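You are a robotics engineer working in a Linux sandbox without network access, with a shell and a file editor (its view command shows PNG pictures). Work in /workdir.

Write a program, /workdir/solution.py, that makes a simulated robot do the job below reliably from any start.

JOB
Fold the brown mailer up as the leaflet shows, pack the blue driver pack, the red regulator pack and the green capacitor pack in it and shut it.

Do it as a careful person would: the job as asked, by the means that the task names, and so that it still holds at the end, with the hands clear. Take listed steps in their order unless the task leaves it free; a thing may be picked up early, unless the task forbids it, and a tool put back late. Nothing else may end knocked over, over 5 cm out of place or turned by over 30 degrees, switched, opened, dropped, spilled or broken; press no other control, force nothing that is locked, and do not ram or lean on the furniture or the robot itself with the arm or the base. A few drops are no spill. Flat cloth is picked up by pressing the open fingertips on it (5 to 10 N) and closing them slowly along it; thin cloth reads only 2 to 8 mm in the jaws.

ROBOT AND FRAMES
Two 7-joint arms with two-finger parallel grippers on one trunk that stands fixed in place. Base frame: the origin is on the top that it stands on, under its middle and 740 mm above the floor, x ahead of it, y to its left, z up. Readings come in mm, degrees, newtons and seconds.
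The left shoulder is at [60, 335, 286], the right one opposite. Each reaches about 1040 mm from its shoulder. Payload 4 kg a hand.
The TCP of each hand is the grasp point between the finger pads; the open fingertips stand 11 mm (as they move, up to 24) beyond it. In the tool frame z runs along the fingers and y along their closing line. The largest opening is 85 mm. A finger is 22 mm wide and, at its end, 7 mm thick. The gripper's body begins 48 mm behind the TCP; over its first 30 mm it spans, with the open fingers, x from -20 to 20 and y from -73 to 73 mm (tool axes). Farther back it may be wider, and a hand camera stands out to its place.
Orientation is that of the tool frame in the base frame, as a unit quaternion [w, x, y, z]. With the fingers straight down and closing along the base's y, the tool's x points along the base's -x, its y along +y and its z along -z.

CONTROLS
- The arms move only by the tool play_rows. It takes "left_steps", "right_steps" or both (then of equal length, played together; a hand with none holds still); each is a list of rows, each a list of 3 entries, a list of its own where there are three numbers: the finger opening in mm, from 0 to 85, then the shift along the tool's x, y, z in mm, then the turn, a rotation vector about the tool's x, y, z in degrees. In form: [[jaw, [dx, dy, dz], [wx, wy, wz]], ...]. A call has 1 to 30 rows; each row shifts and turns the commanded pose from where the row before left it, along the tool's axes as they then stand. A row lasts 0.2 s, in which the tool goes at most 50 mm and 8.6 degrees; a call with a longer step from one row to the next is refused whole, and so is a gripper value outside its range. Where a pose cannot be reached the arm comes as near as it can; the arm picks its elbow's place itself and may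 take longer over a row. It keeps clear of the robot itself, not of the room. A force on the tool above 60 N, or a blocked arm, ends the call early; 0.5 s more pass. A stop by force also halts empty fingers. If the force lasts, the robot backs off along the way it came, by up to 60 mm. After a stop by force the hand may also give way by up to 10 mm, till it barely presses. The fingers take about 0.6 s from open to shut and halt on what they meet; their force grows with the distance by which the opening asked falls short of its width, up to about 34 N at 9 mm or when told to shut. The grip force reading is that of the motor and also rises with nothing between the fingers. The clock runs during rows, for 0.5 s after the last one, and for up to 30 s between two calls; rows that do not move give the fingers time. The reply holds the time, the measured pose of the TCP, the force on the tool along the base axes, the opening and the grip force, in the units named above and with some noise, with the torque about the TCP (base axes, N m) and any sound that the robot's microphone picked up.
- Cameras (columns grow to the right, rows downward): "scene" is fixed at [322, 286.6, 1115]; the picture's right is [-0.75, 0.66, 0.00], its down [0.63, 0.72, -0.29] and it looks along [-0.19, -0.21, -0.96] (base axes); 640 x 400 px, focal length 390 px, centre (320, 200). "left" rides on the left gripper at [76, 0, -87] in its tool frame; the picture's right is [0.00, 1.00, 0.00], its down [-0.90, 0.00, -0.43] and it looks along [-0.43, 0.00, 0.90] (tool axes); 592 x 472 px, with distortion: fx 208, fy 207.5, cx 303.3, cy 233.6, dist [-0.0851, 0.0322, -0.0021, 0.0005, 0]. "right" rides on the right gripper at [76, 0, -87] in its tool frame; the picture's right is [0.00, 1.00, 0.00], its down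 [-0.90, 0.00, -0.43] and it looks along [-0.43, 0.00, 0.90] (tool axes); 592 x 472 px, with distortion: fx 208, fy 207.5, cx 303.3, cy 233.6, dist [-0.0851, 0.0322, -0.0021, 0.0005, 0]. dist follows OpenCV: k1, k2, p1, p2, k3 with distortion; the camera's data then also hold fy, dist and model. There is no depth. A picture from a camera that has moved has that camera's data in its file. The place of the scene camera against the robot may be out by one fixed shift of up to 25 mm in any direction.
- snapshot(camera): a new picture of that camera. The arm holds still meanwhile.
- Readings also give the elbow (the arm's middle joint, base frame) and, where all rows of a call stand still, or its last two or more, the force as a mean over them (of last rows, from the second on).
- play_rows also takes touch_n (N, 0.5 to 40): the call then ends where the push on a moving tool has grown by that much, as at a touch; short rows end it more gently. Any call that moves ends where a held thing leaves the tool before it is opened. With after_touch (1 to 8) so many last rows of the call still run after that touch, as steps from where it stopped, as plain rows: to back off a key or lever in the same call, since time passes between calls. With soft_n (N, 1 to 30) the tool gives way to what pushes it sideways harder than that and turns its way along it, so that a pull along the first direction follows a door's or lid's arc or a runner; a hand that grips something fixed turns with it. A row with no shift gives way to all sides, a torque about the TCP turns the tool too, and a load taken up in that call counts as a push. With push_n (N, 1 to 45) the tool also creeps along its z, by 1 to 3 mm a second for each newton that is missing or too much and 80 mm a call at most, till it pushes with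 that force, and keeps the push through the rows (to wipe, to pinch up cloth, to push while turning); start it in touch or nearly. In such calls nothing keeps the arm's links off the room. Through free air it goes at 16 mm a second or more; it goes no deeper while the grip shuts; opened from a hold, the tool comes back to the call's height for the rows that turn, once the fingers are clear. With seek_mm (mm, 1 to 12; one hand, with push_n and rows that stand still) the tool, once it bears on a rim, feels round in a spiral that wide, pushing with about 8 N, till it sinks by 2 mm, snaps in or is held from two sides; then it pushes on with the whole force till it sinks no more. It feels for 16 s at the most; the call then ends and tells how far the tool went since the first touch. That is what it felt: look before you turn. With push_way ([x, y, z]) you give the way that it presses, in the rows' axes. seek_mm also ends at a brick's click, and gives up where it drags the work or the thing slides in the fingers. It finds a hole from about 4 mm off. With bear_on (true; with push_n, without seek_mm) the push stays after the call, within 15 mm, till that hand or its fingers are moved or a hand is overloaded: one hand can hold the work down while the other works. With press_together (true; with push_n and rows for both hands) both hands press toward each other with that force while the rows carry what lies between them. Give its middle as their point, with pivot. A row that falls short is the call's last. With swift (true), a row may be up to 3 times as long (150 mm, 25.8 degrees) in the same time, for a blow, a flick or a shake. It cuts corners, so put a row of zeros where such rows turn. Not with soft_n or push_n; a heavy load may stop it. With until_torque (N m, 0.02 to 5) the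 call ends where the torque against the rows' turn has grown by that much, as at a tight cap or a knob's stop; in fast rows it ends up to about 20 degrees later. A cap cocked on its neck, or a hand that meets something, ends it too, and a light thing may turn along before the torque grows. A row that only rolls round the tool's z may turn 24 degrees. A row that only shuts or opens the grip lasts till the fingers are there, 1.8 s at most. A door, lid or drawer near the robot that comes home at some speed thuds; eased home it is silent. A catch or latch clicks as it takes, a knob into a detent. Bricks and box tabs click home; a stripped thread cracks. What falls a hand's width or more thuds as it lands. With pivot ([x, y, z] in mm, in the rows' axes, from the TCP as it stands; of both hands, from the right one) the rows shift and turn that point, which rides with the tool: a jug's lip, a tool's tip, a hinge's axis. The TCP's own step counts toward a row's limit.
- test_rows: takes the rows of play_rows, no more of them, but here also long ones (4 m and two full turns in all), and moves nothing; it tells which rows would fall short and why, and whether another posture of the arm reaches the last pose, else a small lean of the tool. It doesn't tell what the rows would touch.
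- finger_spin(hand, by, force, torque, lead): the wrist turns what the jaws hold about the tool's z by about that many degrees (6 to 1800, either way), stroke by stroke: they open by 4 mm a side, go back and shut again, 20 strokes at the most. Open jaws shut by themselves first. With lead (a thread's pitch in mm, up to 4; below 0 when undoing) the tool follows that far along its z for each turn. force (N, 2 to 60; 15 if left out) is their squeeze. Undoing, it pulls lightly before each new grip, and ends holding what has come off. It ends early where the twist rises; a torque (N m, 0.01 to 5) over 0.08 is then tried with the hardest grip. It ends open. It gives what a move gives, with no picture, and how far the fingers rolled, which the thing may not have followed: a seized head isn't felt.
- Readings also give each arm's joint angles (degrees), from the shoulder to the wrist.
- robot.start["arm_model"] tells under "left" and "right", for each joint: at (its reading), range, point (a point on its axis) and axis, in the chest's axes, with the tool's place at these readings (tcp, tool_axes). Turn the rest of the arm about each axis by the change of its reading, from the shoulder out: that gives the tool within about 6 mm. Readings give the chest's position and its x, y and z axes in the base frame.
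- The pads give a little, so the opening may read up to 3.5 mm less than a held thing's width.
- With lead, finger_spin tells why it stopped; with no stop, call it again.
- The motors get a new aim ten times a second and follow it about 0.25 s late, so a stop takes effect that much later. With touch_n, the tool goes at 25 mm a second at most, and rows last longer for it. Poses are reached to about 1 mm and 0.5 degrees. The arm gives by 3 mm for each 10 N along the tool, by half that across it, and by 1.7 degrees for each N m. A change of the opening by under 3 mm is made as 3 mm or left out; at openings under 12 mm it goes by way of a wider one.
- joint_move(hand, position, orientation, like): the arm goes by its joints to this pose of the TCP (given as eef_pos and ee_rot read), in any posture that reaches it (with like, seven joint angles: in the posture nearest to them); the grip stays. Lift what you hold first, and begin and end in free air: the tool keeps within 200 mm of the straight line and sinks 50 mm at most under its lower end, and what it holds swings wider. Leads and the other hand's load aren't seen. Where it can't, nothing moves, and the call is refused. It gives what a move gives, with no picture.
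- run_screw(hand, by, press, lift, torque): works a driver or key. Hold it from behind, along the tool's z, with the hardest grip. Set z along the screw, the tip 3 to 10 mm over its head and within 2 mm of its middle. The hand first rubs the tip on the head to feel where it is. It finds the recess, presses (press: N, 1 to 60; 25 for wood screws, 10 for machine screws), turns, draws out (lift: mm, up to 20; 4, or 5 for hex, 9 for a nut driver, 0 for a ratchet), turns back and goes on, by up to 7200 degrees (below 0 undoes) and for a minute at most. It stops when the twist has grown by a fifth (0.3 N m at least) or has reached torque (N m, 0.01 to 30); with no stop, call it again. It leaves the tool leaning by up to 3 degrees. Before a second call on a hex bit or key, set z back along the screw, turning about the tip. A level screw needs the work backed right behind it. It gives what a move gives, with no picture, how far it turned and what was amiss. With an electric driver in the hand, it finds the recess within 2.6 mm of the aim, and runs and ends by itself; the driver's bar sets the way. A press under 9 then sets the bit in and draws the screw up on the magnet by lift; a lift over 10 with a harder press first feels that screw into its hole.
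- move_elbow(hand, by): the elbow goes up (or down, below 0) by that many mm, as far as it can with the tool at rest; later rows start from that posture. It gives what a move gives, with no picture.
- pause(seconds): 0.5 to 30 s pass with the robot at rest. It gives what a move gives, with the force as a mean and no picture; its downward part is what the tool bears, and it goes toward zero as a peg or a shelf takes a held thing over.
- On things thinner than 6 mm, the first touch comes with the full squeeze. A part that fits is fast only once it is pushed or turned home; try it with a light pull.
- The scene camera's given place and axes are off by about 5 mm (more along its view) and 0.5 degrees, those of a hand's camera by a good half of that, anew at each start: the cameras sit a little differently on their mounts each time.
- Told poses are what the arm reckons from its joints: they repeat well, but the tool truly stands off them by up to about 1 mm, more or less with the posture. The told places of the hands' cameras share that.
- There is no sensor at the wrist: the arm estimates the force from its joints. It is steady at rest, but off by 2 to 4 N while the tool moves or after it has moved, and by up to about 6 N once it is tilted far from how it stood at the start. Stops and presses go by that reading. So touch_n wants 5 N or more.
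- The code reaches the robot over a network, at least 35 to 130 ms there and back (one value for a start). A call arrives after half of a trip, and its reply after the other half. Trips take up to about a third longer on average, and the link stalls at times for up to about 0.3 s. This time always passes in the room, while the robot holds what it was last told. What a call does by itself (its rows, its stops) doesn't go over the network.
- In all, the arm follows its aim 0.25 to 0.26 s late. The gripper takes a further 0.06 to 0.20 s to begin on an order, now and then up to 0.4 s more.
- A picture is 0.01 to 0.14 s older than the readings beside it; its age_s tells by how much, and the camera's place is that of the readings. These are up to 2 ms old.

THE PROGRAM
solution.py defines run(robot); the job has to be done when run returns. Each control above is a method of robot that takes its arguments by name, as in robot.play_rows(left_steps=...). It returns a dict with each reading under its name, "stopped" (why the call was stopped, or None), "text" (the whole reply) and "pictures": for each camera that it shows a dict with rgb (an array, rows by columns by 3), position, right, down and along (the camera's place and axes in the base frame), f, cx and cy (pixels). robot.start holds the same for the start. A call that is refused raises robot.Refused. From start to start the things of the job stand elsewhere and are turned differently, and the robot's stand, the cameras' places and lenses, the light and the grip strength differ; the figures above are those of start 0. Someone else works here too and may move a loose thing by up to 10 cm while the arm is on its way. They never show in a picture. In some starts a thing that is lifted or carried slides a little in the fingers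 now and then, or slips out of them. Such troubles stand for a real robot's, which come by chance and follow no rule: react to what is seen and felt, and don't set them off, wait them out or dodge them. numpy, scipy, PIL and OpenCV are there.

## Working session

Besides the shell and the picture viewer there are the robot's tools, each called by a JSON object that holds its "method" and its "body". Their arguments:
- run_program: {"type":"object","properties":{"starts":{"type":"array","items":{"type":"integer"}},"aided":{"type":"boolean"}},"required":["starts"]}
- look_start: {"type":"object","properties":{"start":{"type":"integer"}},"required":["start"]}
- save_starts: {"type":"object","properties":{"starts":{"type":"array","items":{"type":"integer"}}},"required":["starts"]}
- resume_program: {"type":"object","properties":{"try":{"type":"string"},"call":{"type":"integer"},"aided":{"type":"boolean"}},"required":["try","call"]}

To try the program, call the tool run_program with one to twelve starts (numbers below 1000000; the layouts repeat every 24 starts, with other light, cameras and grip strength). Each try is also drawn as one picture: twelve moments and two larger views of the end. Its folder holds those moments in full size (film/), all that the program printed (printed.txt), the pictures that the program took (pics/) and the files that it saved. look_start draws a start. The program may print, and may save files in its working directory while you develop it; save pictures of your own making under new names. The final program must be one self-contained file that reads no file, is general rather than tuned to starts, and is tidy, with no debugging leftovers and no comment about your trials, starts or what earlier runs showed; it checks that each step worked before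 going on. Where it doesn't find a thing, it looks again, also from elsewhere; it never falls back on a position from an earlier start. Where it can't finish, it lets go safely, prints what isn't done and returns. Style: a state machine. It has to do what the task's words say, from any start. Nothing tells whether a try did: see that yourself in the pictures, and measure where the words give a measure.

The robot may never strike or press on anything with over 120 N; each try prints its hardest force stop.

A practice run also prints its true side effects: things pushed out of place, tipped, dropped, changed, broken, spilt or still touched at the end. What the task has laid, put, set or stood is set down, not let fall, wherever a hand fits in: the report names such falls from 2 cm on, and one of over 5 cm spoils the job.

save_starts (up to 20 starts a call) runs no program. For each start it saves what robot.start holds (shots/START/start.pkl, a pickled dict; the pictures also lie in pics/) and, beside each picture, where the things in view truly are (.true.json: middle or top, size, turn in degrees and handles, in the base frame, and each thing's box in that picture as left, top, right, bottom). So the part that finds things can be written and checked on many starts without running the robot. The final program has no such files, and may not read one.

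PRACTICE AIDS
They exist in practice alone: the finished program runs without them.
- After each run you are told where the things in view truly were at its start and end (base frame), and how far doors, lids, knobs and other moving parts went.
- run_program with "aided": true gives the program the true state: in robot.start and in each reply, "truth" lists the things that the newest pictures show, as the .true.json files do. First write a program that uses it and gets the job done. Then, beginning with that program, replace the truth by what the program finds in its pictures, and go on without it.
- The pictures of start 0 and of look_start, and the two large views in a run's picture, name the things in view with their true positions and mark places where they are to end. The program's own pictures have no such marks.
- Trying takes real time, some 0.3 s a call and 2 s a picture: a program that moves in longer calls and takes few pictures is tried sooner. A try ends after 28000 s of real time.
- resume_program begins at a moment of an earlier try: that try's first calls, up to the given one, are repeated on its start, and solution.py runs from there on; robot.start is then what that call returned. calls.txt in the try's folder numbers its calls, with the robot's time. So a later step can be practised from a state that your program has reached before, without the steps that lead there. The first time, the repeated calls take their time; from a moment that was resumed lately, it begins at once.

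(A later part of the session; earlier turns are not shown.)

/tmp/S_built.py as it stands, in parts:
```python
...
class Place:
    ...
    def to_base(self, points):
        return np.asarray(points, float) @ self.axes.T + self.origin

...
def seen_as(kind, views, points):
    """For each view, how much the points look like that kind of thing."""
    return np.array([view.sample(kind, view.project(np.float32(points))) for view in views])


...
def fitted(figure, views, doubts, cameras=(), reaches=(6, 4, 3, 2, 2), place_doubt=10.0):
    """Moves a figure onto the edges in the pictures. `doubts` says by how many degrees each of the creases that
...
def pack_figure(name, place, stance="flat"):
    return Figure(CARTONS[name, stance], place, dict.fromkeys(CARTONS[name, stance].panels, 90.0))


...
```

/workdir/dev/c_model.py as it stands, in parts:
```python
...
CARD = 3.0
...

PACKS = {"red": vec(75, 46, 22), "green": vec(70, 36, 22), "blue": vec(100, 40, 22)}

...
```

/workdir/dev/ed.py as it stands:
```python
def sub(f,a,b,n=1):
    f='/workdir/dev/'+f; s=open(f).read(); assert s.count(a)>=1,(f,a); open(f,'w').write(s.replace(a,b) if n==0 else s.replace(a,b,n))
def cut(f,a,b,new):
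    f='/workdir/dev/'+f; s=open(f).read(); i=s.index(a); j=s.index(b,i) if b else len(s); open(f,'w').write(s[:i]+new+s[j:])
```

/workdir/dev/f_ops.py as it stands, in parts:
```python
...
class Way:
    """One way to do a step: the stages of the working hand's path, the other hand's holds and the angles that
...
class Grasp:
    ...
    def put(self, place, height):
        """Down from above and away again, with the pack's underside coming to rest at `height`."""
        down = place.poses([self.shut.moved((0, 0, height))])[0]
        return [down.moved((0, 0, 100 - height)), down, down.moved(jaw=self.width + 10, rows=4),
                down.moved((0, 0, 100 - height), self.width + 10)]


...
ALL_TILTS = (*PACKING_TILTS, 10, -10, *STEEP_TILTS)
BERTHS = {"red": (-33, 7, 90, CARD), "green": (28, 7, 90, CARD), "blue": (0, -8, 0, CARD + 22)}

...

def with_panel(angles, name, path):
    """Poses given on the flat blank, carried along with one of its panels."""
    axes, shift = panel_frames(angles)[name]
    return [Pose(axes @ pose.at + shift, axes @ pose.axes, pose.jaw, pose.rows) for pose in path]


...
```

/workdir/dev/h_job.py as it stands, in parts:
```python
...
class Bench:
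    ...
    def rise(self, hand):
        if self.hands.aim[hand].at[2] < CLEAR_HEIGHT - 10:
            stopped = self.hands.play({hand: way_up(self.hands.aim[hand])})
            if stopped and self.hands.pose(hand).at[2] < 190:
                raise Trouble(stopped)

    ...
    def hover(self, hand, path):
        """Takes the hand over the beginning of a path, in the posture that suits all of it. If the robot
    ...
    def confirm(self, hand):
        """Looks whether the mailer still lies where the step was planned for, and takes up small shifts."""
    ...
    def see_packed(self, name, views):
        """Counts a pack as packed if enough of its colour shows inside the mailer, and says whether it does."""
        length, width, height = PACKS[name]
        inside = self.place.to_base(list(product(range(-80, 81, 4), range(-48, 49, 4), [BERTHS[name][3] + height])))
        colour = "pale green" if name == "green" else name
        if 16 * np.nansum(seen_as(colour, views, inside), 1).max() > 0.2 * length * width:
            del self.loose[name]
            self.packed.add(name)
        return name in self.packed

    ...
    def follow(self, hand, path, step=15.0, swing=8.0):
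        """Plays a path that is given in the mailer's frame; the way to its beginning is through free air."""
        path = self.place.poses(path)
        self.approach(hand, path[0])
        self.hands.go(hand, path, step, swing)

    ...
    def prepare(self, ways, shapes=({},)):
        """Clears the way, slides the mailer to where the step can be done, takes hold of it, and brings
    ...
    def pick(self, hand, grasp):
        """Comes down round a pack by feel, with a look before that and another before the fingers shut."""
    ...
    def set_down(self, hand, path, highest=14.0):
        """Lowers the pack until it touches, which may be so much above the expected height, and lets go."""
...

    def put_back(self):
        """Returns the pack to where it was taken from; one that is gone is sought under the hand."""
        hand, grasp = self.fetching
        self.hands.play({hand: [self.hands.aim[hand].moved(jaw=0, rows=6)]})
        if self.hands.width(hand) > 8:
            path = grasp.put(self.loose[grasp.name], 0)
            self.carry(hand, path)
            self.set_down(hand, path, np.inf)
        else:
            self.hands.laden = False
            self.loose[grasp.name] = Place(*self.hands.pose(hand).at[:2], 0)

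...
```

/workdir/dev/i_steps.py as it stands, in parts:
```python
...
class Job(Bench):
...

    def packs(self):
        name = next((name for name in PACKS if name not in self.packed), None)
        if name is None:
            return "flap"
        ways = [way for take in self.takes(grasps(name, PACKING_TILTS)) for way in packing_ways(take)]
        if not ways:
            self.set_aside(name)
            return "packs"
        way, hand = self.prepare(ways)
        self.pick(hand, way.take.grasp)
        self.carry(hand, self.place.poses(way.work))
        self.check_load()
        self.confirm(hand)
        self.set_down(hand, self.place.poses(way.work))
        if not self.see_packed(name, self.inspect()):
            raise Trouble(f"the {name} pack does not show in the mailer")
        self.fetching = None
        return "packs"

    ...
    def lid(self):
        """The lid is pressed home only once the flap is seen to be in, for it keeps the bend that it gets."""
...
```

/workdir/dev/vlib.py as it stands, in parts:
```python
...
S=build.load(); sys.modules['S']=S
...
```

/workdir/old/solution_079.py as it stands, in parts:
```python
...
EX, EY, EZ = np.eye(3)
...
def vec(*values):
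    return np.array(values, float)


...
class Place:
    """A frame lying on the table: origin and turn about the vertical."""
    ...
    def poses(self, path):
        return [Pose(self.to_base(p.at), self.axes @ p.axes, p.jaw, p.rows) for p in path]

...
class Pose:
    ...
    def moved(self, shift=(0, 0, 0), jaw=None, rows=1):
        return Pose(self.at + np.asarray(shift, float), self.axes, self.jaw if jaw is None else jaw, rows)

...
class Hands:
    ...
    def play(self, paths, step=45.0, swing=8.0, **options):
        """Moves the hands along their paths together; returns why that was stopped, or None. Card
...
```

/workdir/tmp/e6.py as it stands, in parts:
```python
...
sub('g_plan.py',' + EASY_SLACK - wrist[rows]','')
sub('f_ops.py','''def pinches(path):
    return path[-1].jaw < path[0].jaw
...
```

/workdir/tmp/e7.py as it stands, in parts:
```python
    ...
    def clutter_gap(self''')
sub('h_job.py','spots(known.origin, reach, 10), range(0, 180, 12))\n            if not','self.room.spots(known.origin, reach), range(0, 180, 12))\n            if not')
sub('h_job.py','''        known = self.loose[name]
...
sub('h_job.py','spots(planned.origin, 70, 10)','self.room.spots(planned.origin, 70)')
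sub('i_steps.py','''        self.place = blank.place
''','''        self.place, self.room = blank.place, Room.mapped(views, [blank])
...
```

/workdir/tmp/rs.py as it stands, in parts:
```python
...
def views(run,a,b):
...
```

```bash
cd /workdir && cat dev/d_bot.py; sed -n 1,400p dev/g_plan.py | sed -n 150,354p; cat dev/mock.py | head -120
```

```text
# ---------------------------------------------------------------- moving the hands

class Trouble(Exception):
    """A step went otherwise than planned."""


class Hands:
    """Both arms: keeps the readings and the pose that each hand was last sent to."""

    def __init__(self, robot, arms):
        self.robot, self.arms = robot, arms
        self.reading = dict(robot.start)
        self.aim = {hand: self.pose(hand) for hand in HANDS}
        self.laden, self.clicks, self.overloaded = False, 0, None

    def pose(self, hand):
        w, x, y, z = self.reading[hand + "_ee_rot"]
        return Pose(self.reading[hand + "_eef_pos"], Rotation.from_quat([x, y, z, w]).as_matrix(),
                    np.clip(self.width(hand), 0, 85))

    def width(self, hand):
        return self.reading[hand + "_grip_width"]

    def joints(self, hand):
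        return np.array(self.reading[hand + "_joint angles"], float)

    def elbow(self, hand):
        return np.array(self.reading[hand + "_elbow"], float)

    def force(self, hand):
        return np.array(self.reading[hand + "_wrist_force"], float)

    def note(self, reply):
        self.reading.update(reply)
        self.clicks += "".join(re.findall("heard.*", reply["text"])).count("click")
        overload = re.search(r"(left|right) hand.*(passed its limit|blocked)", reply.get("stopped") or "")
        self.overloaded = overload[1] if overload else self.overloaded
        return reply

    def look(self, camera):
        return self.note(self.robot.snapshot(camera=camera))["pictures"][camera]

    def resync(self, hand):
        self.aim[hand] = self.pose(hand).moved(jaw=self.aim[hand].jaw)

    def rows(self, hand, poses):
        rows, last = [], self.aim[hand]
        for pose in poses:
            spin = Rotation.from_matrix(last.axes.T @ pose.axes).as_rotvec()
            rows.append([pose.jaw, (last.axes.T @ (pose.at - last.at)).tolist(), np.degrees(spin).tolist()])
            last = pose
        return rows

    def ready(self, hand, poses):
        """A hand that turns lets its elbow sink toward the things on the table. This raises a sunken elbow,
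        and tells how many of the poses one call may take before the elbow is seen to again."""
        turned = np.cumsum([angle_between(a, b) for a, b in zip([self.aim[hand], *poses], poses[:30])])
        sag = self.arms[hand].sag(self.pose(hand), self.elbow(hand))
        if turned[-1] > 10 and sag > 50:
            self.note(self.robot.move_elbow(hand=hand, by=sag))
        return max(int(np.searchsorted(turned, 55)), 6)

    def play(self, paths, step=45.0, swing=8.0, **options):
        """Moves the hands along their paths together; returns why that was stopped, or None. Card
        that slips off the fingertips stops a call too: then the rest of the path is taken up again."""
        poses = {hand: spread(self.aim[hand], path, step, swing) for hand, path in paths.items()}
        count = max(len(p) for p in poses.values())
        poses = {hand: p + p[-1:] * (count - len(p)) for hand, p in poses.items()}
        while count:
            length = min(count, *[self.ready(hand, p) for hand, p in poses.items()])
            part = {hand: p[:length] for hand, p in poses.items()}
            steps = {hand + "_steps": self.rows(hand, p) for hand, p in part.items()}
            stopped = self.note(self.robot.play_rows(**steps, **options))["stopped"]
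            row = re.search(r"row (\d+)", stopped or "")
            done = min(int(row[1]), length) if row else length
            self.aim.update({hand: p[done - 1] for hand, p in part.items()})
            short = [hand for hand in part if np.linalg.norm(self.pose(hand).at - self.aim[hand].at) > 25]
            if stopped or short:
                aims = dict(self.aim)
                for hand in HANDS:
                    self.resync(hand)
                if self.laden or "left the tool" not in (stopped or ""):
                    return stopped or f"the {short[0]} arm fell short"
                for hand in HANDS:
                    if hand not in paths and np.linalg.norm(aims[hand].at - self.aim[hand].at) > 2:
                        self.go(hand, [aims[hand]])
                return self.play({hand: p[done:] or p[-1:] for hand, p in poses.items()}, step, swing, **options)
            poses, count = {hand: p[done:] for hand, p in poses.items()}, count - done
        return None

    def go(self, hand, path, step=45.0, swing=8.0):
        stopped = self.play({hand: path}, step, swing)
        if stopped:
            raise Trouble(stopped)

    def joints_allow(self, hand, path):
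        poses = [path[i] for i in np.unique(np.linspace(0, len(path) - 1, 30).astype(int))]
        text = self.robot.test_rows(**{hand + "_steps": self.rows(hand, poses)})["text"]
        return all(float(miss) <= 4 for miss in re.findall(r"short by ([\d.]+) mm", text))

    def joint_move(self, hand, pose, like):
        """Says whether the robot found a way to the pose."""
        x, y, z, w = Rotation.from_matrix(pose.axes).as_quat().tolist()
        try:
            reply = self.robot.joint_move(hand=hand, position=pose.at.tolist(), orientation=[w, x, y, z],
                                          like=[float(angle) for angle in like])
        except self.robot.Refused:
            return False
        self.note(reply)
        self.resync(hand)
        if reply["stopped"]:
            raise Trouble(reply["stopped"])
        return True
        swept = np.vstack([balls + vec(0, 0, rise, 0) for rise in np.arange(0, points[..., 2].max() + 15, 15)])
        apart, _ = cKDTree(swept).query(np.concatenate([points, 0 * points[..., :1]], -1), distance_upper_bound=80)
        return apart.min(-1) - 55


class Plan:
    """The way, the hand that does the work, the drags (grip, places) before it, and the packs in the way."""

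    def __init__(self, way, worker, drags, blocking):
        self.way, self.worker, self.drags, self.blocking = way, worker, drags, blocking


class Planner:
    def __init__(self, arms, room, place, angles, packs, leeway):
        self.arms, self.room, self.place, self.angles, self.leeway = arms, room, place, angles, leeway
        self.here = Sites.at(place)
        cells = Room.cells()
        self.posts = post_gap(cells)
        self.packs = {name: pack_gap(name, at, cells) for name, at in packs.items()}
        self.points = footprint([angles])
        margins, apart = self.margins(self.here, self.points)
        self.allowed = np.minimum(margins - 3, 0)
        self.nearest = {name: min(18, apart[name][0] - 3) for name in apart}

    def overhang(self, sites):
        """By how much a corner of the mailer's bottom juts further over the table's edge than is comfortable."""
        corners = sites.points([(x, y, 0) for x in (-HALF_LENGTH, HALF_LENGTH) for y in (-HALF_WIDTH, HALF_WIDTH)])
        return np.maximum(-20 - self.room.inside(corners).min(1), 0)

    def margins(self, sites, points):
        """How well the mailer lies on the table and clears what stands there, and its distance to each pack."""
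        placed = sites.points(points)
        cells = Room.index(placed)
        return (np.column_stack([30 - self.overhang(sites), self.room.inside(sites.points([(0, 0, 0), BACK_CREASE])) - 30,
                                 np.minimum(self.room.clear.take(cells), self.room.far - placed[..., 0]).min(1) - 15,
                                 self.posts.take(cells[:, points[:, 2] > 6]).min(1, initial=99) - 10]),
                {name: apart.take(cells[:, points[:, 2] < 35]).min(1) for name, apart in self.packs.items()})

    def choices(self, sites, ways, points):
        """For each way and working hand: the cost of doing it at each site, and the packs that it would touch."""
        margins, apart = self.margins(sites, points)
        stands = np.flatnonzero((margins >= self.allowed).all(1))
        if len(stands) == 0:
            return
        count, sites, reaches = len(margins), Sites(sites.rows[stands]), {}

        def reach(hand, path):
            key = (hand, id(path[0]), len(path))
            if key not in reaches:
                reaches[key] = Reach(self.arms[hand], self.room, from_above(path), sites, self.leeway)
            return reaches[key]

        for way, worker in [(way, worker) for way in ways for worker in ([way.take.hand] if way.take else HANDS)]:
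            work = reach(worker, way.work)
            borne = self.room.inside(sites.points([(x, y, 0) for x, y in [(0, 0), *way.feet]])).min(1) > 20
            slack = np.where(borne, work.slack, -1)
            rows = np.flatnonzero(slack >= LEAST_SLACK)
            if way.take and len(rows):
                rows = rows[way.take.room_left(sites.points(points[points[:, 2] > 8])[rows]) > 13]
            for hold in way.holds:
                if len(rows):
                    held = reach(OTHER[worker], hold)
                    rows = rows[held.slack[rows] >= LEAST_SLACK]
                    slack[rows] = np.minimum.reduce([slack[rows], held.slack[rows], work.gap_to(held, rows) / 2])
                    rows = rows[slack[rows] >= LEAST_SLACK]
            if len(rows):
                balls, radii = work.balls[rows, :, 8:], ARM_BALLS[8:]
                cells, over = Room.index(balls), np.maximum(balls[..., 2] - 22, 0)
                hits = {name: apart[name] < self.nearest[name] for name in self.packs}
                for name, field in self.packs.items():
                    hits[name][stands[rows]] |= (np.hypot(field.take(cells), over) - radii).min((1, 2)) < 8
                cost = np.full(count, np.inf)
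                strain = np.maximum(EASY_SLACK - slack[rows], 0) + self.overhang(sites)[rows]
                cost[stands[rows]] = (way.take.cost if way.take else 0) + 25 * strain
                yield way, worker, cost + PACK_COST * sum(hits.values()), hits

    def grid(self):
        """The sites that the mailer could be slid to, with their numbers on a lattice through its place."""
        x, y = (start + SITE_STEP * np.arange(np.floor((min(low, start) - start) / SITE_STEP),
                                              np.ceil((max(high, start) - start) / SITE_STEP) + 1)
                for start, low, high in ((self.place.x, 130, 450), (self.place.y, -300, 300)))
        rows = np.stack(np.meshgrid(x, y, self.place.yaw + np.arange(0, 360, SITE_TURN), indexing="ij"), -1)
        near = self.room.inside(rows) > min(25, self.room.inside(self.place.origin) - 1)
        margins, apart = self.margins(Sites(rows[near]), self.points)
        near[near] = stands = (margins >= self.allowed).all(1)
        numbers = np.full(near.shape, -1)
        numbers[near] = np.arange(near.sum())
        return Sites(rows[near]), numbers, {name: apart[name][stands] < self.nearest[name] for name in apart}

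    def gripping(self, grip, sites):
        """The slack of a grip at each site, and the angles of the joints from the elbow on."""
        reaches = [Reach(self.arms[hand], self.room, [way_up(path[0])[-1], path[-1]], sites, self.leeway)
                   for hand, path in grip.items()]
        slack = np.min([reach.slack for reach in reaches], 0)
        if len(reaches) == 2:
            rows = np.flatnonzero(slack >= LEAST_SLACK)
            slack[rows] = np.minimum(slack[rows], reaches[0].gap_to(reaches[1], rows) / 2)
        return slack, np.hstack([reach.joints[:, -1, 3:] for reach in reaches])

    def grips(self, packed):
        """The ways to hold the mailer for sliding it."""
        if self.angles["lid"] > 15:
            return []
        if self.angles["front"] < 60:
            cages = [dict(zip(HANDS, cage)) for cage in CAGES]
            return [cage for cage in cages if self.gripping(cage, self.here)[0][0] >= LEAST_SLACK][:10]
        return [{hand: path} for path in (SHALLOW_PINCHES if packed else DEEP_PINCHES).values() for hand in HANDS]

    def routes(self, sites, numbers, touched, grips):
        """Least cost of getting to each site with each grip (the last layer: with none), and the way back."""
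        count, start = len(sites.rows), int(np.abs(sites.rows - self.here.rows).sum(1).argmin())
        pairs = np.vstack([np.column_stack([a.ravel(), b.ravel()]) for a, b in
                           ((numbers[:-1], numbers[1:]), (numbers[:, :-1], numbers[:, 1:]), (numbers, np.roll(numbers, 1, 2)))])
        pairs = pairs[(pairs >= 0).all(1)]
        pairs = np.vstack([pairs, pairs[:, ::-1]])
        hits, overhang = sum(touched.values()) + np.zeros(count), self.overhang(sites)
        weights = SITE_STEP + 2 * overhang[pairs[:, 1]] + PACK_COST * np.maximum(hits[pairs[:, 1]] - hits[pairs[:, 0]], 0)
        free, edges, usable = len(grips) * count, [], []
        for layer, grip in enumerate(grips):
            slack, joints = self.gripping(grip, sites)
            able = slack >= LEAST_SLACK
            kept = able[pairs].all(1) & (np.abs(joints[pairs[:, 0]] - joints[pairs[:, 1]]).max(1) < 40)
            strain = np.maximum(EASY_SLACK - slack[pairs[kept, 1]], 0)
            nodes = np.flatnonzero(able)
            edges += [np.column_stack([pairs[kept] + layer * count, weights[kept] + strain]),
                      np.column_stack([nodes + free, nodes + layer * count, REGRIP_COST + 10 * overhang[nodes]]),
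                      np.column_stack([nodes + layer * count, nodes + free, np.ones(len(nodes))])]
            usable.append(able)
        edges = np.vstack(edges)
        graph = sparse.csr_matrix((edges[:, 2], edges[:, :2].T.astype(int)), shape=(free + count,) * 2)
        cost, before = dijkstra(graph, indices=start + free, return_predecessors=True)
        return cost.reshape(-1, count), before, usable

    def plan(self, ways, shapes, grips):
        """The cheapest way to do a step, here or wherever the mailer can be slid to."""
        points = footprint([{**self.angles, **shape} for shape in shapes])

        def layer_of(way, worker):
            grip = {OTHER[worker]: way.holds[0]} if way.holds else None
            return next((i for i, g in enumerate(grips) if same_grip(g, grip)), len(grips))

        best = (np.inf, None)
        for way, worker, cost, hits in self.choices(self.here, ways, points):
            if cost[0] < best[0]:
                best = (cost[0], Plan(way, worker, [], [n for n in hits if hits[n][0]]))
        if best[0] < 200 or not grips:
            return best[1]
        sites, numbers, touched = self.grid()
        reached, before, usable = self.routes(sites, numbers, touched, grips)
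        order = np.argsort(reached[-1])
        order = order[np.isfinite(reached[-1][order])]
        best = (np.inf,)
        for batch in np.array_split(order, len(order) // 800 + 1):
            if len(batch) == 0 or reached[-1][batch[0]] > best[0]:
                break
            for way, worker, cost, hits in self.choices(Sites(sites.rows[batch]), ways, points):
                layer = layer_of(way, worker)
                total = cost + reached[layer][batch] + REGRIP_COST * bool(way.holds and layer == len(grips))
                i = int(total.argmin())
                if total[i] < best[0]:
                    best = (total[i], way, worker, layer * len(sites.rows) + batch[i], [n for n in hits if hits[n][i]])
        if best[0] == np.inf:
            return None
        _, way, worker, node, blocking = best
        trail = []
        while node >= 0:
            trail.insert(0, divmod(node, len(sites.rows)))
            node = before[node]
        blocking = [name for name, hit in touched.items() if any(hit[site] for _, site in trail)] + blocking
        clear = ~np.any([self.overhang(sites) > 0, *touched.values()], 0)
        drags = []
        for layer, run in groupby(trail, key=lambda step: step[0]):
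            rows = sites.rows[[site for _, site in run]]
            if len(rows) > 1:
                drags.append((grips[layer], straightened(rows, sites.rows[usable[layer] & clear])))
        return Plan(way, worker, drags, blocking)


def footprint(shapes):
    """The points that the mailer takes up in all these shapes, thinned out."""
    points = np.vstack([mailer_points(shape) for shape in shapes])
    cells = np.column_stack([np.rint(points[:, :2] / 8), np.digitize(points[:, 2], (6, 35))])
    return points[np.unique(cells, axis=0, return_index=True)[1]]


def same_grip(a, b):
    return bool(a and b) and a.keys() == b.keys() and all(a[hand] is b[hand] for hand in a)


def lattice(rows, start):
    steps = np.rint((rows - start) / vec(SITE_STEP, SITE_STEP, SITE_TURN)).astype(int)
    return {(i, j, k % round(360 / SITE_TURN)) for i, j, k in steps}


def straightened(rows, allowed):
    """A lattice route cut short wherever a straight slide stays on allowed sites, as closely spaced places."""
    rows = np.column_stack([rows[:, :2], np.unwrap(rows[:, 2], period=360)])
    allowed, places, i = lattice(allowed, rows[0]), [], 0
    while i < len(rows) - 1:
        j = next(j for j in range(len(rows) - 1, i, -1)
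                 if j == i + 1 or lattice(np.linspace(rows[i], rows[j], 3 * (j - i)), rows[0]) <= allowed)
        length = np.linalg.norm(rows[j, :2] - rows[i, :2]) / 16 + abs(rows[j, 2] - rows[i, 2]) / 6
        places += [Place(*row) for row in np.linspace(rows[i], rows[j], int(length) + 2)[1:]]
        i = j
    return places
# kinematic stand-in for the robot: tests planning and code paths offline (dev only)
import sys,os,json,glob,pickle,time; sys.path.insert(0,'/workdir/dev')
os.environ['OMP_NUM_THREADS']=os.environ['OPENBLAS_NUM_THREADS']='1'
import numpy as np, build, rooms
from scipy.spatial.transform import Rotation as Ro
S=build.load(); S.print=lambda *a:0
EXTRA={3:{'red':(230,180,20)},16:{'red':(250,330,40)},22:{'green':(150,-470,30)}}
class Mock:
    class Refused(Exception): pass
    def __init__(s,i):
        s.start=pickle.load(open(f'/workdir/shots/{i}/start.pkl','rb')); s.r=dict(s.start); s.arms={h:S.Arm(h,s.start) for h in S.HANDS}; s.job=None; s.calls=0; s.notes=[]
    def set(s,h,at,R,jaw,q=None):
        x,y,z,w=Ro.from_matrix(R).as_quat(); s.r[h+'_eef_pos']=at; s.r[h+'_ee_rot']=[w,x,y,z]
        sl,j,e,_=s.arms[h].follow(at[None,None],R[None,None]); s.r[h+'_joint angles']=j[0,0]; s.r[h+'_elbow']=e[0,0]
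        if jaw is not None:
            w=max(jaw,3)
            if s.job.grasp and jaw==0: w=s.job.grasp.width-1
            s.r[h+'_grip_width']=w
        return sl[0]
    def get(s,h):
        w,x,y,z=s.r[h+'_ee_rot']; return np.array(s.r[h+'_eef_pos'],float),Ro.from_quat([x,y,z,w]).as_matrix()
    def rep(s,dt): s.r['t']+=dt; s.calls+=1; return {**s.r,'stopped':None,'text':''}
    def play_rows(s,left_steps=None,right_steps=None,**k):
        for h,rows in(('left',left_steps),('right',right_steps)):
            if rows:
                at,R=s.get(h); n=len(rows); assert n<=30
                for jaw,d,w in rows:
                    assert np.linalg.norm(d)<=50 and np.linalg.norm(w)<=(24 if np.linalg.norm(d)<1e-6 and np.hypot(w[0],w[1])<1e-6 else 8.6) and 0<=jaw<=85,(jaw,d,w)
                    at=at+R@d; R=R@Ro.from_rotvec(w,degrees=True).as_matrix()
                if s.set(h,at,R,jaw)<0: s.notes.append('SLACK')
        return s.rep(0.2*n+0.5)
    def joint_move(s,hand,position,orientation,like):
        w,x,y,z=orientation; dt=np.abs(np.array(like)-s.r[hand+'_joint angles']).max()/20+1
        s.set(hand,np.array(position),Ro.from_quat([x,y,z,w]).as_matrix(),None); s.r[hand+'_joint angles']=np.array(like); return s.rep(dt)
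    def snapshot(s,camera): return {'pictures':{camera:None},'text':''}
    def test_rows(s,**k): return {'text':''}
    def pause(s,seconds): return s.rep(seconds)
class MockJob(S.Job):
    grasp=None
    def view(s,h): s.hands.look(h)
    def confirm(s,*a,**k): pass
    def check_between(s,*a): pass
    def check_bearing(s,*a): pass
    def flap_is_in(s,*a): return True
    def see_pack(s,*a,**k): return True
    def see_packed(s,n,v): del s.loose[n]; s.packed.add(n); return True
    def inspect(s):
        if len(s.look_at(s.place.origin,40))<2: s.out+='(1view)'
        R=s.rng; s.angles.update({k:v if v==90 else v+R.normal()*(4 if k=='back' else 2) for k,v in s.outcomes[0].items()}); s.outcomes=[{}]
        s.place=S.Place(s.place.x+2*R.normal(),s.place.y+2*R.normal(),s.place.yaw+R.normal())
        s.latched={d for d in(1,-1) if s.angles['inner',d]==90}
    def pick(s,h,g): s.grasp=g; super().pick(h,g)
    def set_down(s,h,p,*a): super().set_down(h,p,*a); s.grasp=None
    def set_aside(s,name,*a):
        super().set_aside(name,*a); p=s.loose[name]; s.out+='[%s>%.0f,%.0f]'%(name[0],p.x,p.y)
    def carry_path(s,*a):
        r=super().carry_path(*a); s.out+='J' if r is None else 'H' if max(p.at[2] for p in r)>200 else ''; return r
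    def plan(s,ways,shapes=({},)):
        p=super().plan(ways,shapes)
        if p and not p.blocking:
            q=p.drags[-1][1][-1] if p.drags else s.place
            s.out+=' %s:%s%d'%(s.state[:2],p.worker[0],ways.index(p.way))+('*%d(%.0f,%.0f,%.0f)'%(len(p.drags),q.x,q.y,S.wrap(q.yaw)) if p.drags else '')
        return p
def setup(i):
    R=np.random.default_rng(i); i%=24
    T={}
    for f in glob.glob(f'/workdir/shots/{i}/pics/*.true.json'):
        for t in json.load(open(f))['things']: T[t['name']]=t
    P=lambda t:S.Place(t['centre'][0]+R.normal(),t['centre'][1]+R.normal(),t['yaw']+0.4*R.normal())
    m=Mock(i); j=MockJob(m); m.job=j; j.room=rooms.room(S,i)
    if os.path.exists(f'/workdir/tmp/room{i}.pkl'): j.room.__dict__.update(pickle.load(open(f'/workdir/tmp/room{i}.pkl','rb')))
    j.place=P(T['brown mailer']); j.out=''; j.rng=R
    j.loose={n.split()[0]:P(t) for n,t in T.items() if n.endswith('pack') and 'goal' not in n}; j.loose.update({k:S.Place(*v) for k,v in EXTRA.get(i,{}).items()})
    return m,j
def sim(i,until=os.environ.get("UNTIL","done")):
    m,j=setup(i); j.state='make_room'; t=time.process_time()
    try:
        j.look_everywhere(0)
        for n in range(40):
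            if j.state in('done',until): break
            j.state=getattr(j,j.state)()
            if len(j.out)>330: break
    except S.Trouble as e: j.out+=' TROUBLE(%s) %s'%(j.state,e)
    print('%2d t=%.0f calls=%d cpu=%.0f mem=%d'%(i,m.r['t'],m.calls,time.process_time()-t,__import__('resource').getrusage(0).ru_maxrss/1024),j.out,*set(m.notes),flush=True)
if __name__=='__main__':
    from multiprocessing import Pool
    L=[int(a) for a in sys.argv[1:]] or range(24)
    p=Pool(2); p.map(sim,L,1); p.terminate(); os._exit(0)
```

```bash
cd /workdir && sed -n 1,235p dev/e_vision.py; cat dev/ed.py; cat dev/build.py
```

```text
# ---------------------------------------------------------------- seeing

MOUNT_DOUBT = vec(2.5, 2.5, 2.5, 0.3, 0.3, 0.3)
POST_BALLS = np.array([(0, 0, z, 55 if z < 100 else 32) for z in range(20, 700, 30)]
                      + [(60, 330 * side, z, 52) for side in (1, -1) for z in range(20, 330, 40)], float)


def gripper_balls(pose, laden):
    """Balls (x, y, z, radius) that cover a hand's fingers, and its load."""
    fingers = [(0, side * (pose.jaw / 2 + y), tip_reach(pose.jaw) - z, radius)
               for side in (1, -1) for y, z, radius in ((4, 9, 16), (5, 23, 17), (12, 41, 24))]
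    balls = np.array(fingers + [(0, y, -65, 31) for y in range(-56, 57, 28)] + [(0, 0, 12, 56)] * laden)
    return np.column_stack([pose.at + balls[:, :3] @ pose.axes.T, balls[:, 3]])


def ramp(values, start, end):
    return np.clip((values - start) / (end - start), 0, 1)


def tints(rgb):
    """Red and blue against green, on a scale that shade does not change."""
    logs = np.log(np.float32(rgb) + 6)
    return logs[..., ::2] - logs[..., 1:2]


# How much a pixel looks like each thing, by its red and blue tints against the table's.
LIKENESS = {
    "table": lambda r, b: ramp(np.hypot(r, b), 0.15, 0.07),
    "floor": lambda r, b: ramp(b - r, -0.12, -0.04) * ramp(b, 0.08, 0.15),
    "card": lambda r, b: ramp(r, 0.08, 0.32) * ramp(b, 0.12, 0.0),
    "pack": lambda r, b: ramp(np.hypot(r, b), 0.05, 0.2) * ramp(np.hypot(r - 0.39, b + 0.09), 0.05, 0.2),
    "red": lambda r, b: ramp(r, 0.35, 0.65) * ramp(b, -0.1, 0.0),
    "green": lambda r, b: ramp(r + b, -0.08, -0.28) * ramp(r, 0.15, 0.0),
    "pale green": lambda r, b: ramp(r, 0.2, 0.08) * ramp(r + b, 0.25, 0.1),
    "blue": lambda r, b: ramp(b - r, 0.1, 0.3) * ramp(b, 0.15, 0.3),
}


class Camera:
    """What the survey finds out about a hand's camera: how it sits off its given place, and the table's tints."""

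    def __init__(self):
        self.mount, self.table = np.zeros(6), None

    def balance(self, views):
        red, blue = np.vstack([view.tints[view.clear] for view in views]).T
        green = (red < -0.1) & (red + blue < -0.28)
        self.table = np.float32([np.median(red[green]), np.median(blue[green])])


class View:
    """One picture, halved if it is taken from close by; what the balls (x, y, z, radius) hide is left out."""

    def __init__(self, picture, camera, balls):
        scale = 0.5 if picture["position"][2] < 290 else 1.0
        rgb = cv2.resize(np.float32(picture["rgb"]), None, fx=scale, fy=scale, interpolation=cv2.INTER_AREA)
        self.camera, self.images, self.dimmest = camera, {"rgb": rgb}, 20 * scale
        self.tints = cv2.GaussianBlur(tints(rgb), (3, 3), 0.6)
        self.given = np.array(picture["position"], float), np.array([picture[k] for k in ("right", "down", "along")], float)
        self.focal = scale * vec(picture["f"], picture["fy"])
        self.centre = scale * (vec(picture["cx"], picture["cy"]) + 0.5) - 0.5
        self.dist = np.array(picture["dist"], float)
        rows, columns = self.tints.shape[:2]
        pixels = np.stack(np.meshgrid(np.arange(1.5, columns, 4), np.arange(1.5, rows, 4)), -1)
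        rays = cv2.undistortPoints(((pixels - self.centre) / self.focal).reshape(-1, 1, 2), np.eye(3), self.dist)[:, 0]
        rays = np.column_stack([rays, np.ones(len(rays))])
        centres = (balls[:, :3] - self.given[0]) @ self.given[1].T
        ahead = np.maximum(rays / np.linalg.norm(rays, axis=1, keepdims=True) @ centres.T, 0)
        clear = (dot(centres, centres) - ahead ** 2 > balls[:, 3] ** 2).all(1)
        self.clear = clear.reshape(pixels.shape[:2]).repeat(4, 0).repeat(4, 1)[:rows, :columns]

    def frame(self):
        (origin, axes), mount = self.given, self.camera.mount
        return origin + mount[:3] @ axes, cv2.Rodrigues(np.radians(mount[3:]))[0] @ axes

    def project(self, points):
        origin, axes = self.frame()
        x, y, z = np.moveaxis((points - origin.astype(points.dtype)) @ axes.T.astype(points.dtype), -1, 0)
        x, y = (np.clip(t / np.maximum(z, 1), -2.5, 2.5) for t in (x, y))
        (k1, k2, p1, p2, k3), square = self.dist.tolist(), x * x + y * y
        scale = 1 + square * (k1 + square * (k2 + square * k3)) + 2 * (p1 * y + p2 * x)
        return np.stack([x * scale + p2 * square, y * scale + p1 * square], -1) * self.focal + self.centre

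    def image(self, kind):
        """The picture, or its likeness to a kind of thing; that is not a number where the view is hidden."""
        if kind not in self.images:
            likeness = LIKENESS[kind](*np.moveaxis(self.tints - self.camera.table, -1, 0))
            self.images[kind] = np.float32(np.where(self.clear & (self.images["rgb"][..., 1] > self.dimmest), likeness, np.nan))
        return self.images[kind]

    def sample(self, kind, pixels):
        flat = np.float32(pixels).reshape(-1, 2)
        padded = np.pad(flat, ((0, 1000 - len(flat) % 1000), (0, 0))).reshape(-1, 1000, 2)
        values = cv2.remap(self.image(kind), padded, None, cv2.INTER_LINEAR, borderValue=np.nan)
        return values.reshape(-1, *values.shape[2:])[:len(flat)].reshape(*pixels.shape[:-1], *values.shape[2:])


def seen_as(kind, views, points):
    """For each view, how much the points look like that kind of thing."""
    return np.array([view.sample(kind, view.project(np.float32(points))) for view in views])


def mean_seen(values, axis, unseen=0.0):
    known = np.isfinite(values)
    return (np.where(known, values, 0).sum(axis) + 0.2 * unseen) / (known.sum(axis) + 0.2)


class Body:
    """A thing folded from flat panels, with points along all their edges. `colour` tells it from other things
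    and `kind` from its background; `core` are points that lie on it however it is turned."""

    def __init__(self, panels, kind, colour, core, step):
        self.panels, self.kind, self.colour, self.core, self.step = panels, kind, colour, np.array(core, float), step
        self.sheet, rows = np.full((700, 700), 255, np.uint8), []
        for index, (_, _, _, outline) in enumerate(panels.values()):
            corners = np.array(outline, float)
            cv2.fillPoly(self.sheet, [np.int32(np.rint(corners[:, ::-1])) + 350], index)
            sense = np.sign(cv2.contourArea(np.float32(corners), oriented=True))
            for a, b in zip(corners, np.roll(corners, -1, 0)):
                count, out = round(np.linalg.norm(b - a) / step), sense * np.cross(unit([*(b - a), 0]), EZ)
                rows += [[index, *(a + (i + 0.5) / count * (b - a)), CARD / 2, *out] for i in range(count)]
        rows = np.array(rows)
        self.panel, self.points, self.out = rows[:, 0].astype(int), rows[:, 1:4], rows[:, 4:]


class Figure:
    """A body at a place and with its creases at given angles."""

    def __init__(self, body, place, angles):
        self.body, self.place, self.angles = body, place, angles
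        axes, shifts = zip(*panel_frames(angles, body.panels).values())
        self.axes, self.shifts = place.axes @ np.array(axes), place.to_base(shifts)
        self.points = np.einsum("nij,nj->ni", self.axes[body.panel], body.points) + self.shifts[body.panel]
        self.out = np.einsum("nij,nj->ni", self.axes[body.panel], body.out)
        self.normals = self.axes[body.panel, :, 2]

    def cast(self, origin, points):
        """The distance from `origin` to the first panel on the way to each point, and that panel's number."""
        rays = (points - origin) / np.linalg.norm(points - origin, axis=1, keepdims=True) @ self.axes
        start = (origin - self.shifts)[:, None] @ self.axes
        depth = (CARD / 2 - start[..., 2]) / np.where(np.abs(rays[..., 2]) > 1e-6, rays[..., 2], 1e-6)
        i, j = (np.clip(start[..., k] + depth * rays[..., k] + 350.5, 0, 699).astype(int) for k in (0, 1))
        depth[self.body.sheet[i, j] != np.arange(len(depth))[:, None]] = np.inf
        return depth.min(0), depth.argmin(0)

    def cover(self, view):
        """The pixels within the figure that look like it, less those that do not."""
        mask = np.zeros(view.clear.shape, np.uint8)
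        for pixels in np.split(view.project(self.points), np.flatnonzero(np.diff(self.body.panel)) + 1):
            cv2.fillPoly(mask, [np.int32(8 * pixels)], 1, shift=3)
        return np.nansum(2 * view.image(self.body.kind)[mask > 0] - 1)

    def score(self, views, reach=1.5):
        """How well the pictures bear the figure out: what speaks for it less what speaks against."""
        return sum(Edges(self, view, reach).score() + 0.03 * self.cover(view) for view in views)

    def support(self, views):
        """The share of its outline that the pictures show where it should be, and how much of it is in sight."""
        edges = [Edges(self, view, 2.0) for view in views]
        found = np.concatenate([e.strength[e.outline] for e in edges])
        return (found > 0.3).sum() / (len(found) + 1e-9), len(found)

    def borne_out(self, views, share):
        found, count = self.support(views)
        return found >= share and count >= 25

    def colourful(self, views):
        """Whether its colour shows on it."""
        points = (self.points - 2 * self.body.step * self.out)[self.points[:, 2] >= self.points[:, 2].max() - 0.1]
        return mean_seen(seen_as(self.body.colour, views, points), None) > 0.15


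class Edges:
    """The edges of a figure that one view should show, each matched with the likeliest edge in the
    picture within `reach` pixels. Edges between two of its own panels count less than its outline."""

    def __init__(self, figure, view, reach):
        origin, self.view = view.frame()[0], view
        far = np.linalg.norm(figure.points - origin, axis=1)
        sight = (figure.points - origin) / far[:, None]
        facing = dot(figure.normals, sight)
        across = figure.out * np.abs(facing)[:, None] - figure.normals * (dot(figure.out, sight) * np.sign(facing))[:, None]
        across /= np.linalg.norm(across, axis=1, keepdims=True) + 1e-9
        rim = across * (CARD / 2 * np.abs(dot(figure.normals, across)))[:, None]
        beyond, neighbour = figure.cast(origin, figure.points + rim + across * (2 * far / view.focal[0])[:, None])
        rim = np.where(np.isinf(beyond)[:, None], rim, -CARD / 2 * np.sign(facing)[:, None] * figure.normals)
        in_sight = (figure.cast(origin, figure.points - 1.5 * figure.out)[1] == figure.body.panel) & (beyond > far - 10)
        stands_out = (beyond > far + 10) | (np.abs(dot(figure.axes[neighbour, :, 2], figure.normals)) < 0.8)
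        kept = np.flatnonzero(in_sight & stands_out)
        points = figure.points[kept] + rim[kept]
        pixels = view.project(points)
        along = view.project(points + np.cross(figure.normals, figure.out)[kept]) - pixels
        ways = along[:, ::-1] * (1, -1) / (np.linalg.norm(along, axis=1, keepdims=True) + 1e-9)
        ways *= np.sign(((view.project(points + across[kept]) - pixels) * ways).sum(1, keepdims=True))
        offsets = np.arange(-reach - 2, reach + 2.1, 0.5)
        lines = pixels[:, None] + offsets[:, None] * ways[:, None]
        like = view.sample(figure.body.kind, lines)
        seen = np.isfinite(like).all(1)
        like, rgb, outline = like[seen], view.sample("rgb", lines[seen]), np.isinf(beyond[kept[seen]])
        step = rgb[:, 4:-2] - rgb[:, 2:-4]
        contrast = np.sqrt(dot(step, step)) / (rgb[:, 3:-3].mean(2) + 40)
        if figure.body is MAILER:
            redness = rgb[outline, :, 0] - rgb[outline, :, 1]
            contrast[outline] = (redness[:, 1:-5] - redness[:, 5:-1]) / 70
        likely = np.where(outline[:, None], ramp(like[:, :-6] - like[:, 6:], 0, 0.6), like[:, :-6])
        response = contrast * likely
        peak = 1 + (response[:, 1:-1] * (1 - 0.5 * (offsets[4:-4] / reach) ** 2)).argmax(1)
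        low, mid, high = (contrast[np.arange(len(peak)), peak + k] for k in (-1, 0, 1))
        self.offset = offsets[peak + 3] + 0.5 * np.clip((high - low) / np.maximum(2 * (2 * mid - low - high), 1e-3), -1, 1)
        self.strength = ramp(mid, 0.03, 0.18) * likely[np.arange(len(peak)), peak]
        self.index, self.rim, self.ways, self.outline = kept[seen], rim[kept[seen]], ways[seen], outline
        self.pixels = pixels[seen] + self.offset[:, None] * self.ways
        self.reach, self.worth = reach, np.where(outline, 1.0, 0.4)

    def score(self):
        return self.worth @ (self.strength * (1 - 0.3 * (self.offset / self.reach) ** 2) - 0.4)

    def misses(self, figure):
        return ((self.view.project(figure.points[self.index] + self.rim) - self.pixels) * self.ways).sum(1)


def fitted(figure, views, doubts, cameras=(), reaches=(6, 4, 3, 2, 2), place_doubt=10.0):
    """Moves a figure onto the edges in the pictures. `doubts` says by how many degrees each of the creases that
    may change could be off; the mounts of `cameras` are fitted along with it."""
    def figure_of(values):
        for camera, mount in zip(cameras, values[3 + len(doubts):].reshape(-1, 6)):
            camera.mount = mount
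        return Figure(figure.body, Place(*values[:3]), {**figure.angles, **dict(zip(doubts, values[3:]))})

    def misses(values):
        moved = figure_of(values)
        return np.concatenate([e.misses(moved) for e in edges])

def sub(f,a,b,n=1):
    f='/workdir/dev/'+f; s=open(f).read(); assert s.count(a)>=1,(f,a); open(f,'w').write(s.replace(a,b) if n==0 else s.replace(a,b,n))
def cut(f,a,b,new):
    f='/workdir/dev/'+f; s=open(f).read(); i=s.index(a); j=s.index(b,i) if b else len(s); open(f,'w').write(s[:i]+new+s[j:])
import glob,sys,types
def source(): return ''.join(open(f).read() for f in sorted(glob.glob('/workdir/dev/[a-z]_*.py')))
def load():
    m=types.ModuleType('S'); open('/tmp/S_built.py','w').write(source()); exec(compile(source(),'/tmp/S_built.py','exec'),m.__dict__); return m
if __name__=='__main__': open('/workdir/solution.py','w').write(source())
```

```bash
cd /workdir && cp -r dev old/dev_ctx14 && cat > tmp/e14.py <<'EOF'
import sys; sys.path.insert(0,'/workdir/dev')
from ed import *
sub('c_model.py','PACKS = {"red": vec(75, 46, 22), "green": vec(70, 36, 22), "blue": vec(100, 40, 22)}',
 'PACKS = {"blue": vec(100, 40, 22), "red": vec(75, 46, 22), "green": vec(70, 36, 22)}')
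cut('f_ops.py','BERTHS = ','def with_panel','''BERTHS = {"blue": (-36, 6), "red": (33, 6), "green": (-3, 6)}


def packing_ways(take):
    """The packs lie side by side across the box, and the hand keeps off the lid. Each passes the rim midway
    between the walls and ends toward the back, clear of where the flap comes down."""
    x, y = BERTHS[take.grasp.name]
    ways = []
    for yaw in (90, 270):
        over, *rest = take.grasp.put(Place(x, y, yaw), CARD)
        camera, _, fingers = over.axes.T
        if fingers[1] > -0.01 and (camera[1] < 0.1 or fingers[1] > 0.3):
            ways.append(Way([[over.moved(-12 * EY), *rest]], feet=[(x, y)], take=take))
    return ways


''')
sub('h_job.py','[BERTHS[name][3] + height]','[CARD + height]')
sub('h_job.py','''    def put_back(self):''','''    def part_packs(self, hand, path):
        """Goes down the last pack's way with shut fingers and opens them, which slides the other two apart."""
        self.hover(hand, self.place.poses(path))
        self.confirm(hand)
        _, down, opened, _ = path
        self.follow(hand, [down.moved((0, 0, rise)) for rise in (97, 30)], 25)
        if not self.hands.play({hand: self.place.poses([down])}, 4, touch_n=8):
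            self.follow(hand, [down.moved(jaw=jaw, rows=4) for jaw in (25, opened.jaw + 2, opened.jaw - 4)])
        self.rise(hand)

    def put_back(self):''')
sub('i_steps.py','''        way, hand = self.prepare(ways)
        self.pick(hand, way.take.grasp)''','''        way, hand = self.prepare(ways)
        last = len(self.packed) == len(PACKS) - 1
        if last:
            self.part_packs(hand, way.work)
        self.pick(hand, way.take.grasp)''')
sub('i_steps.py','''        self.set_down(hand, self.place.poses(way.work))''','''        self.set_down(hand, self.place.poses(way.work), 26 if last else 14)''')
sub('i_steps.py','''    def packs(self):
''','''    def packs(self):
        """The last pack goes between the other two, or on top of them if they did not part."""
''')
EOF
python3 tmp/e14.py && grep -n "BERTHS" dev/*.py; cat dev/py; (time dev/py dev/mock.py 0 1 2 3 4 5 6 7 8 9 10 11 12 13 14 15 16 17 18 19 20 21 22 23) 2>&1 | sed -E 's/ fr:.* si:[lr][0-9]+(\*[0-9]\([-0-9,]*\))?//' | cut -c1-260
```

```text
dev/f_ops.py:269:BERTHS = {"blue": (-36, 6), "red": (33, 6), "green": (-3, 6)}
dev/f_ops.py:275:    x, y = BERTHS[take.grasp.name]
dev/tsingle.py:22:                L,W,H=S.PACKS[n]; ins=T.to_base(list(S.product(range(-80,81,4),range(-48,49,4),[S.BERTHS[n][3]+H]))); s+=' %s %.2f'%(n,16*np.nansum(S.seen_as('pale green' if n=='green' else n,V,ins),1).max()/L/W)
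#!/bin/bash
PYTHONPATH=/workdir/dev:$PYTHONPATH OMP_NUM_THREADS=1 OPENBLAS_NUM_THREADS=1 exec python3 "$@"
 0 t=959 calls=289 cpu=9 mem=216 J[g>0,540] pa:l0 pa:l4 pa:l0J fl:l3*1(222,100,59) wi:l3 wi:r9*1(226,-102,126) li:l2*1(168,-44,140)
 1 t=1034 calls=313 cpu=21 mem=359 [b>180,480]J[r>0,-570] pa:l0 pa:r1J pa:r0 fl:r15*1(298,-37,115) wi:r3 wi:l9*1(319,-295,68) li:r1*1(379,-298,143)
 2 t=1028 calls=317 cpu=24 mem=376 J[b>90,480][g>240,420] pa:l1J pa:r1J pa:l0J fl:r15*1(277,-101,114) wi:r9*1(319,-99,120) wi:l6*1(421,-318,99) li:r0*1(402,-279,143)
 3 t=826 calls=254 cpu=15 mem=359  pa:r0 pa:r0 pa:r3 fl:r15*1(351,-113,102) wi:r3 wi:l3*1(333,-74,65) li:r0*1(333,-55,95)
 4 t=943 calls=290 cpu=22 mem=399  pa:l1J pa:r0*1(359,142,88)J pa:l1 fl:l3*1(356,0,72) wi:l3 wi:r9*1(394,180,111) li:l2
 5 t=884 calls=263 cpu=21 mem=359  pa:r0J pa:r0 pa:r0J fl:l16*1(364,7,-104) wi:l0 wi:r3 li:r0*1(363,13,-173)
 6 t=883 calls=270 cpu=18 mem=399 J[r>360,480] pa:r0 pa:l0 pa:r0 fl:l4*1(315,-2,64) wi:l3 wi:r3*1(312,-3,116) li:r0*1(353,-24,101)
 7 t=826 calls=254 cpu=15 mem=359  pa:r2 pa:r0 pa:r1 fl:r15*1(339,-73,108) wi:r3 wi:l4*1(324,-32,63) li:r0*1(365,-29,92)
 8 t=902 calls=280 cpu=16 mem=399 J[b>90,540] pa:l1 pa:l1 pa:l0 fl:l4*1(275,93,64) wi:l3 wi:r3*1(273,-45,116) li:r0*1(298,-63,94)
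 9 t=839 calls=259 cpu=17 mem=359  pa:r0 pa:l1 pa:r1 fl:r15*1(320,-1,114) wi:r3 wi:l3*1(336,-3,69) li:l2*1(354,17,84)
10 t=899 calls=275 cpu=15 mem=399 [b>180,-420][g>270,-330] pa:r1 pa:l1 pa:r0 fl:r16*1(274,-65,117) wi:r3 wi:l3*1(293,73,71) li:l2*1(312,54,85)
11 t=904 calls=274 cpu=18 mem=364  pa:r1 pa:r1 pa:r0J fl:r15 wi:r3 wi:l3*1(358,-211,71) li:r0*1(400,-154,79)
12 t=799 calls=258 cpu=18 mem=399  pa:l0 pa:l2 pa:r0 fl:l3*1(350,81,78) wi:l3*1(331,80,63) wi:r3*1(330,42,117) li:l2*1(332,45,82)
13 t=818 calls=261 cpu=17 mem=364  pa:l0 pa:l0 pa:l1 fl:l3*1(339,96,75) wi:l3*1(321,96,68) wi:r3*1(323,38,114) li:l2*1(347,37,83)
14 t=855 calls=267 cpu=16 mem=399 J[g>150,-510] pa:r1 pa:l0J pa:r2 fl:l3*1(334,-47,64) wi:l3 wi:r3*1(338,-50,110) li:r0
15 t=810 calls=254 cpu=20 mem=369  pa:r0 pa:r1 pa:r2 fl:l3*1(350,-99,72) wi:l3*1(348,-97,65) wi:r3*1(350,-95,103) li:r0 SLACK
16 t=879 calls=266 cpu=17 mem=399 [g>210,-480] pa:r2 pa:l0 pa:r2 fl:r16*1(269,-72,117) wi:r3 wi:l4*1(270,72,65) li:l2*1(308,73,87)
17 t=791 calls=252 cpu=19 mem=373  pa:r1 pa:l0 pa:r0 fl:l3*1(325,-81,68) wi:l3*1(363,-83,70) wi:r3*1(362,-83,100) li:r0
18 t=815 calls=258 cpu=16 mem=399  pa:l0 pa:l0J pa:l0 fl:r18 wi:l9 wi:r3*1(369,178,109) li:l2
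19 t=805 calls=256 cpu=15 mem=373  pa:r2 pa:l0 pa:l0 fl:l3*1(333,54,70) wi:l9 wi:r3*1(315,14,113) li:r0*1(356,-7,98)
20 t=866 calls=271 cpu=13 mem=399 J[g>60,-480] pa:r0 pa:l1 pa:r2 fl:r15*1(272,-58,115) wi:r3 wi:l3*1(273,104,55) li:l2*1(312,61,85)
22 t=967 calls=300 cpu=12 mem=399 [b>180,270][g>150,-570] pa:l3 pa:l0 pa:r4 fl:r16*1(223,-101,117) wi:r3 wi:l3*1(227,184,52) li:r1*1(184,3,30)
21 t=868 calls=268 cpu=22 mem=411  pa:r2 pa:r0 pa:r2 fl:l15*1(356,85,-102) wi:l0 wi:r3 li:l0*1(373,87,-171)
23 t=861 calls=262 cpu=18 mem=399  pa:r0 pa:l1*1(310,70,96) pa:l0 fl:l3*1(293,87,68) wi:l4*1(291,87,61) wi:r3*1(288,-37,114) li:r0*1(330,-77,92)

real	3m55.465s
user	6m42.599s
sys	0m15.528s
```

```bash
cd /workdir && cat > tmp/pg.py <<'EOF'
import sys; sys.path.insert(0,'/workdir/tmp')
from rs import *
T={251:((101,-596,-9),(211,110,-47),(168,-468,17)),252:((211,-263,-22),(204,362,-163),(71,-169,85)),253:((290,-188,175),(199,391,-12),(117,-184,-64)),
256:((219,-319,160),(67,221,170),(7,-230,42)),257:((242,-440,-122),(369,340,-89),(194,-334,-9)),260:((185,-341,27),(256,312,97),(50,-224,136)),263:((277,-274,52),(197,326,137),(163,-273,62)),269:((115,-560,48),(173,149,-174),(278,-595,-70))}
for st,P in T.items():
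    V,cams=views('080_start%d'%st,0,16); s='%d '%st
    for n,p in zip(('blue','red','green'),P):
        L,W,H=S.PACKS[n]; f=S.fitted(S.pack_figure(n,S.Place(*p)),V,{},reaches=(4,3,2),place_doubt=2.)
        near=[v for v in V if np.hypot(*(v.given[0][:2]-p[:2]))<280] or V
        pts=f.place.to_base(list(S.product(np.arange(-L/2+4,L/2-3,4),np.arange(-W/2+4,W/2-3,4),[H])))
        s+=' | %s:'%n+' '.join('%s %4.0f'%(c[0],16*np.nansum(S.seen_as(c,near,pts),1).max()) for c in('blue','red','pale green'))
    print(s)
EOF
dev/py tmp/pg.py
```

```text
251  | blue:b 2248 r    0 p  685 | red:b    0 r 2052 p    1 | green:b    0 r    0 p 1888
252  | blue:b 3062 r    1 p  334 | red:b    0 r 2327 p    8 | green:b    0 r    0 p 2043
253  | blue:b 2916 r    4 p  495 | red:b    0 r 2470 p    0 | green:b    0 r    0 p 1953
256  | blue:b 3149 r   28 p  377 | red:b    0 r 2096 p    0 | green:b    0 r    0 p 1695
257  | blue:b 2946 r    2 p  440 | red:b    0 r 2467 p    0 | green:b    0 r    0 p 2003
260  | blue:b 3281 r    5 p  546 | red:b    0 r 2546 p    4 | green:b    0 r    0 p 1730
263  | blue:b 3267 r    1 p  174 | red:b    0 r 2325 p    0 | green:b    0 r    0 p 1884
269  | blue:b 2848 r    0 p  323 | red:b    0 r 2255 p    2 | green:b    0 r    0 p 1955
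```

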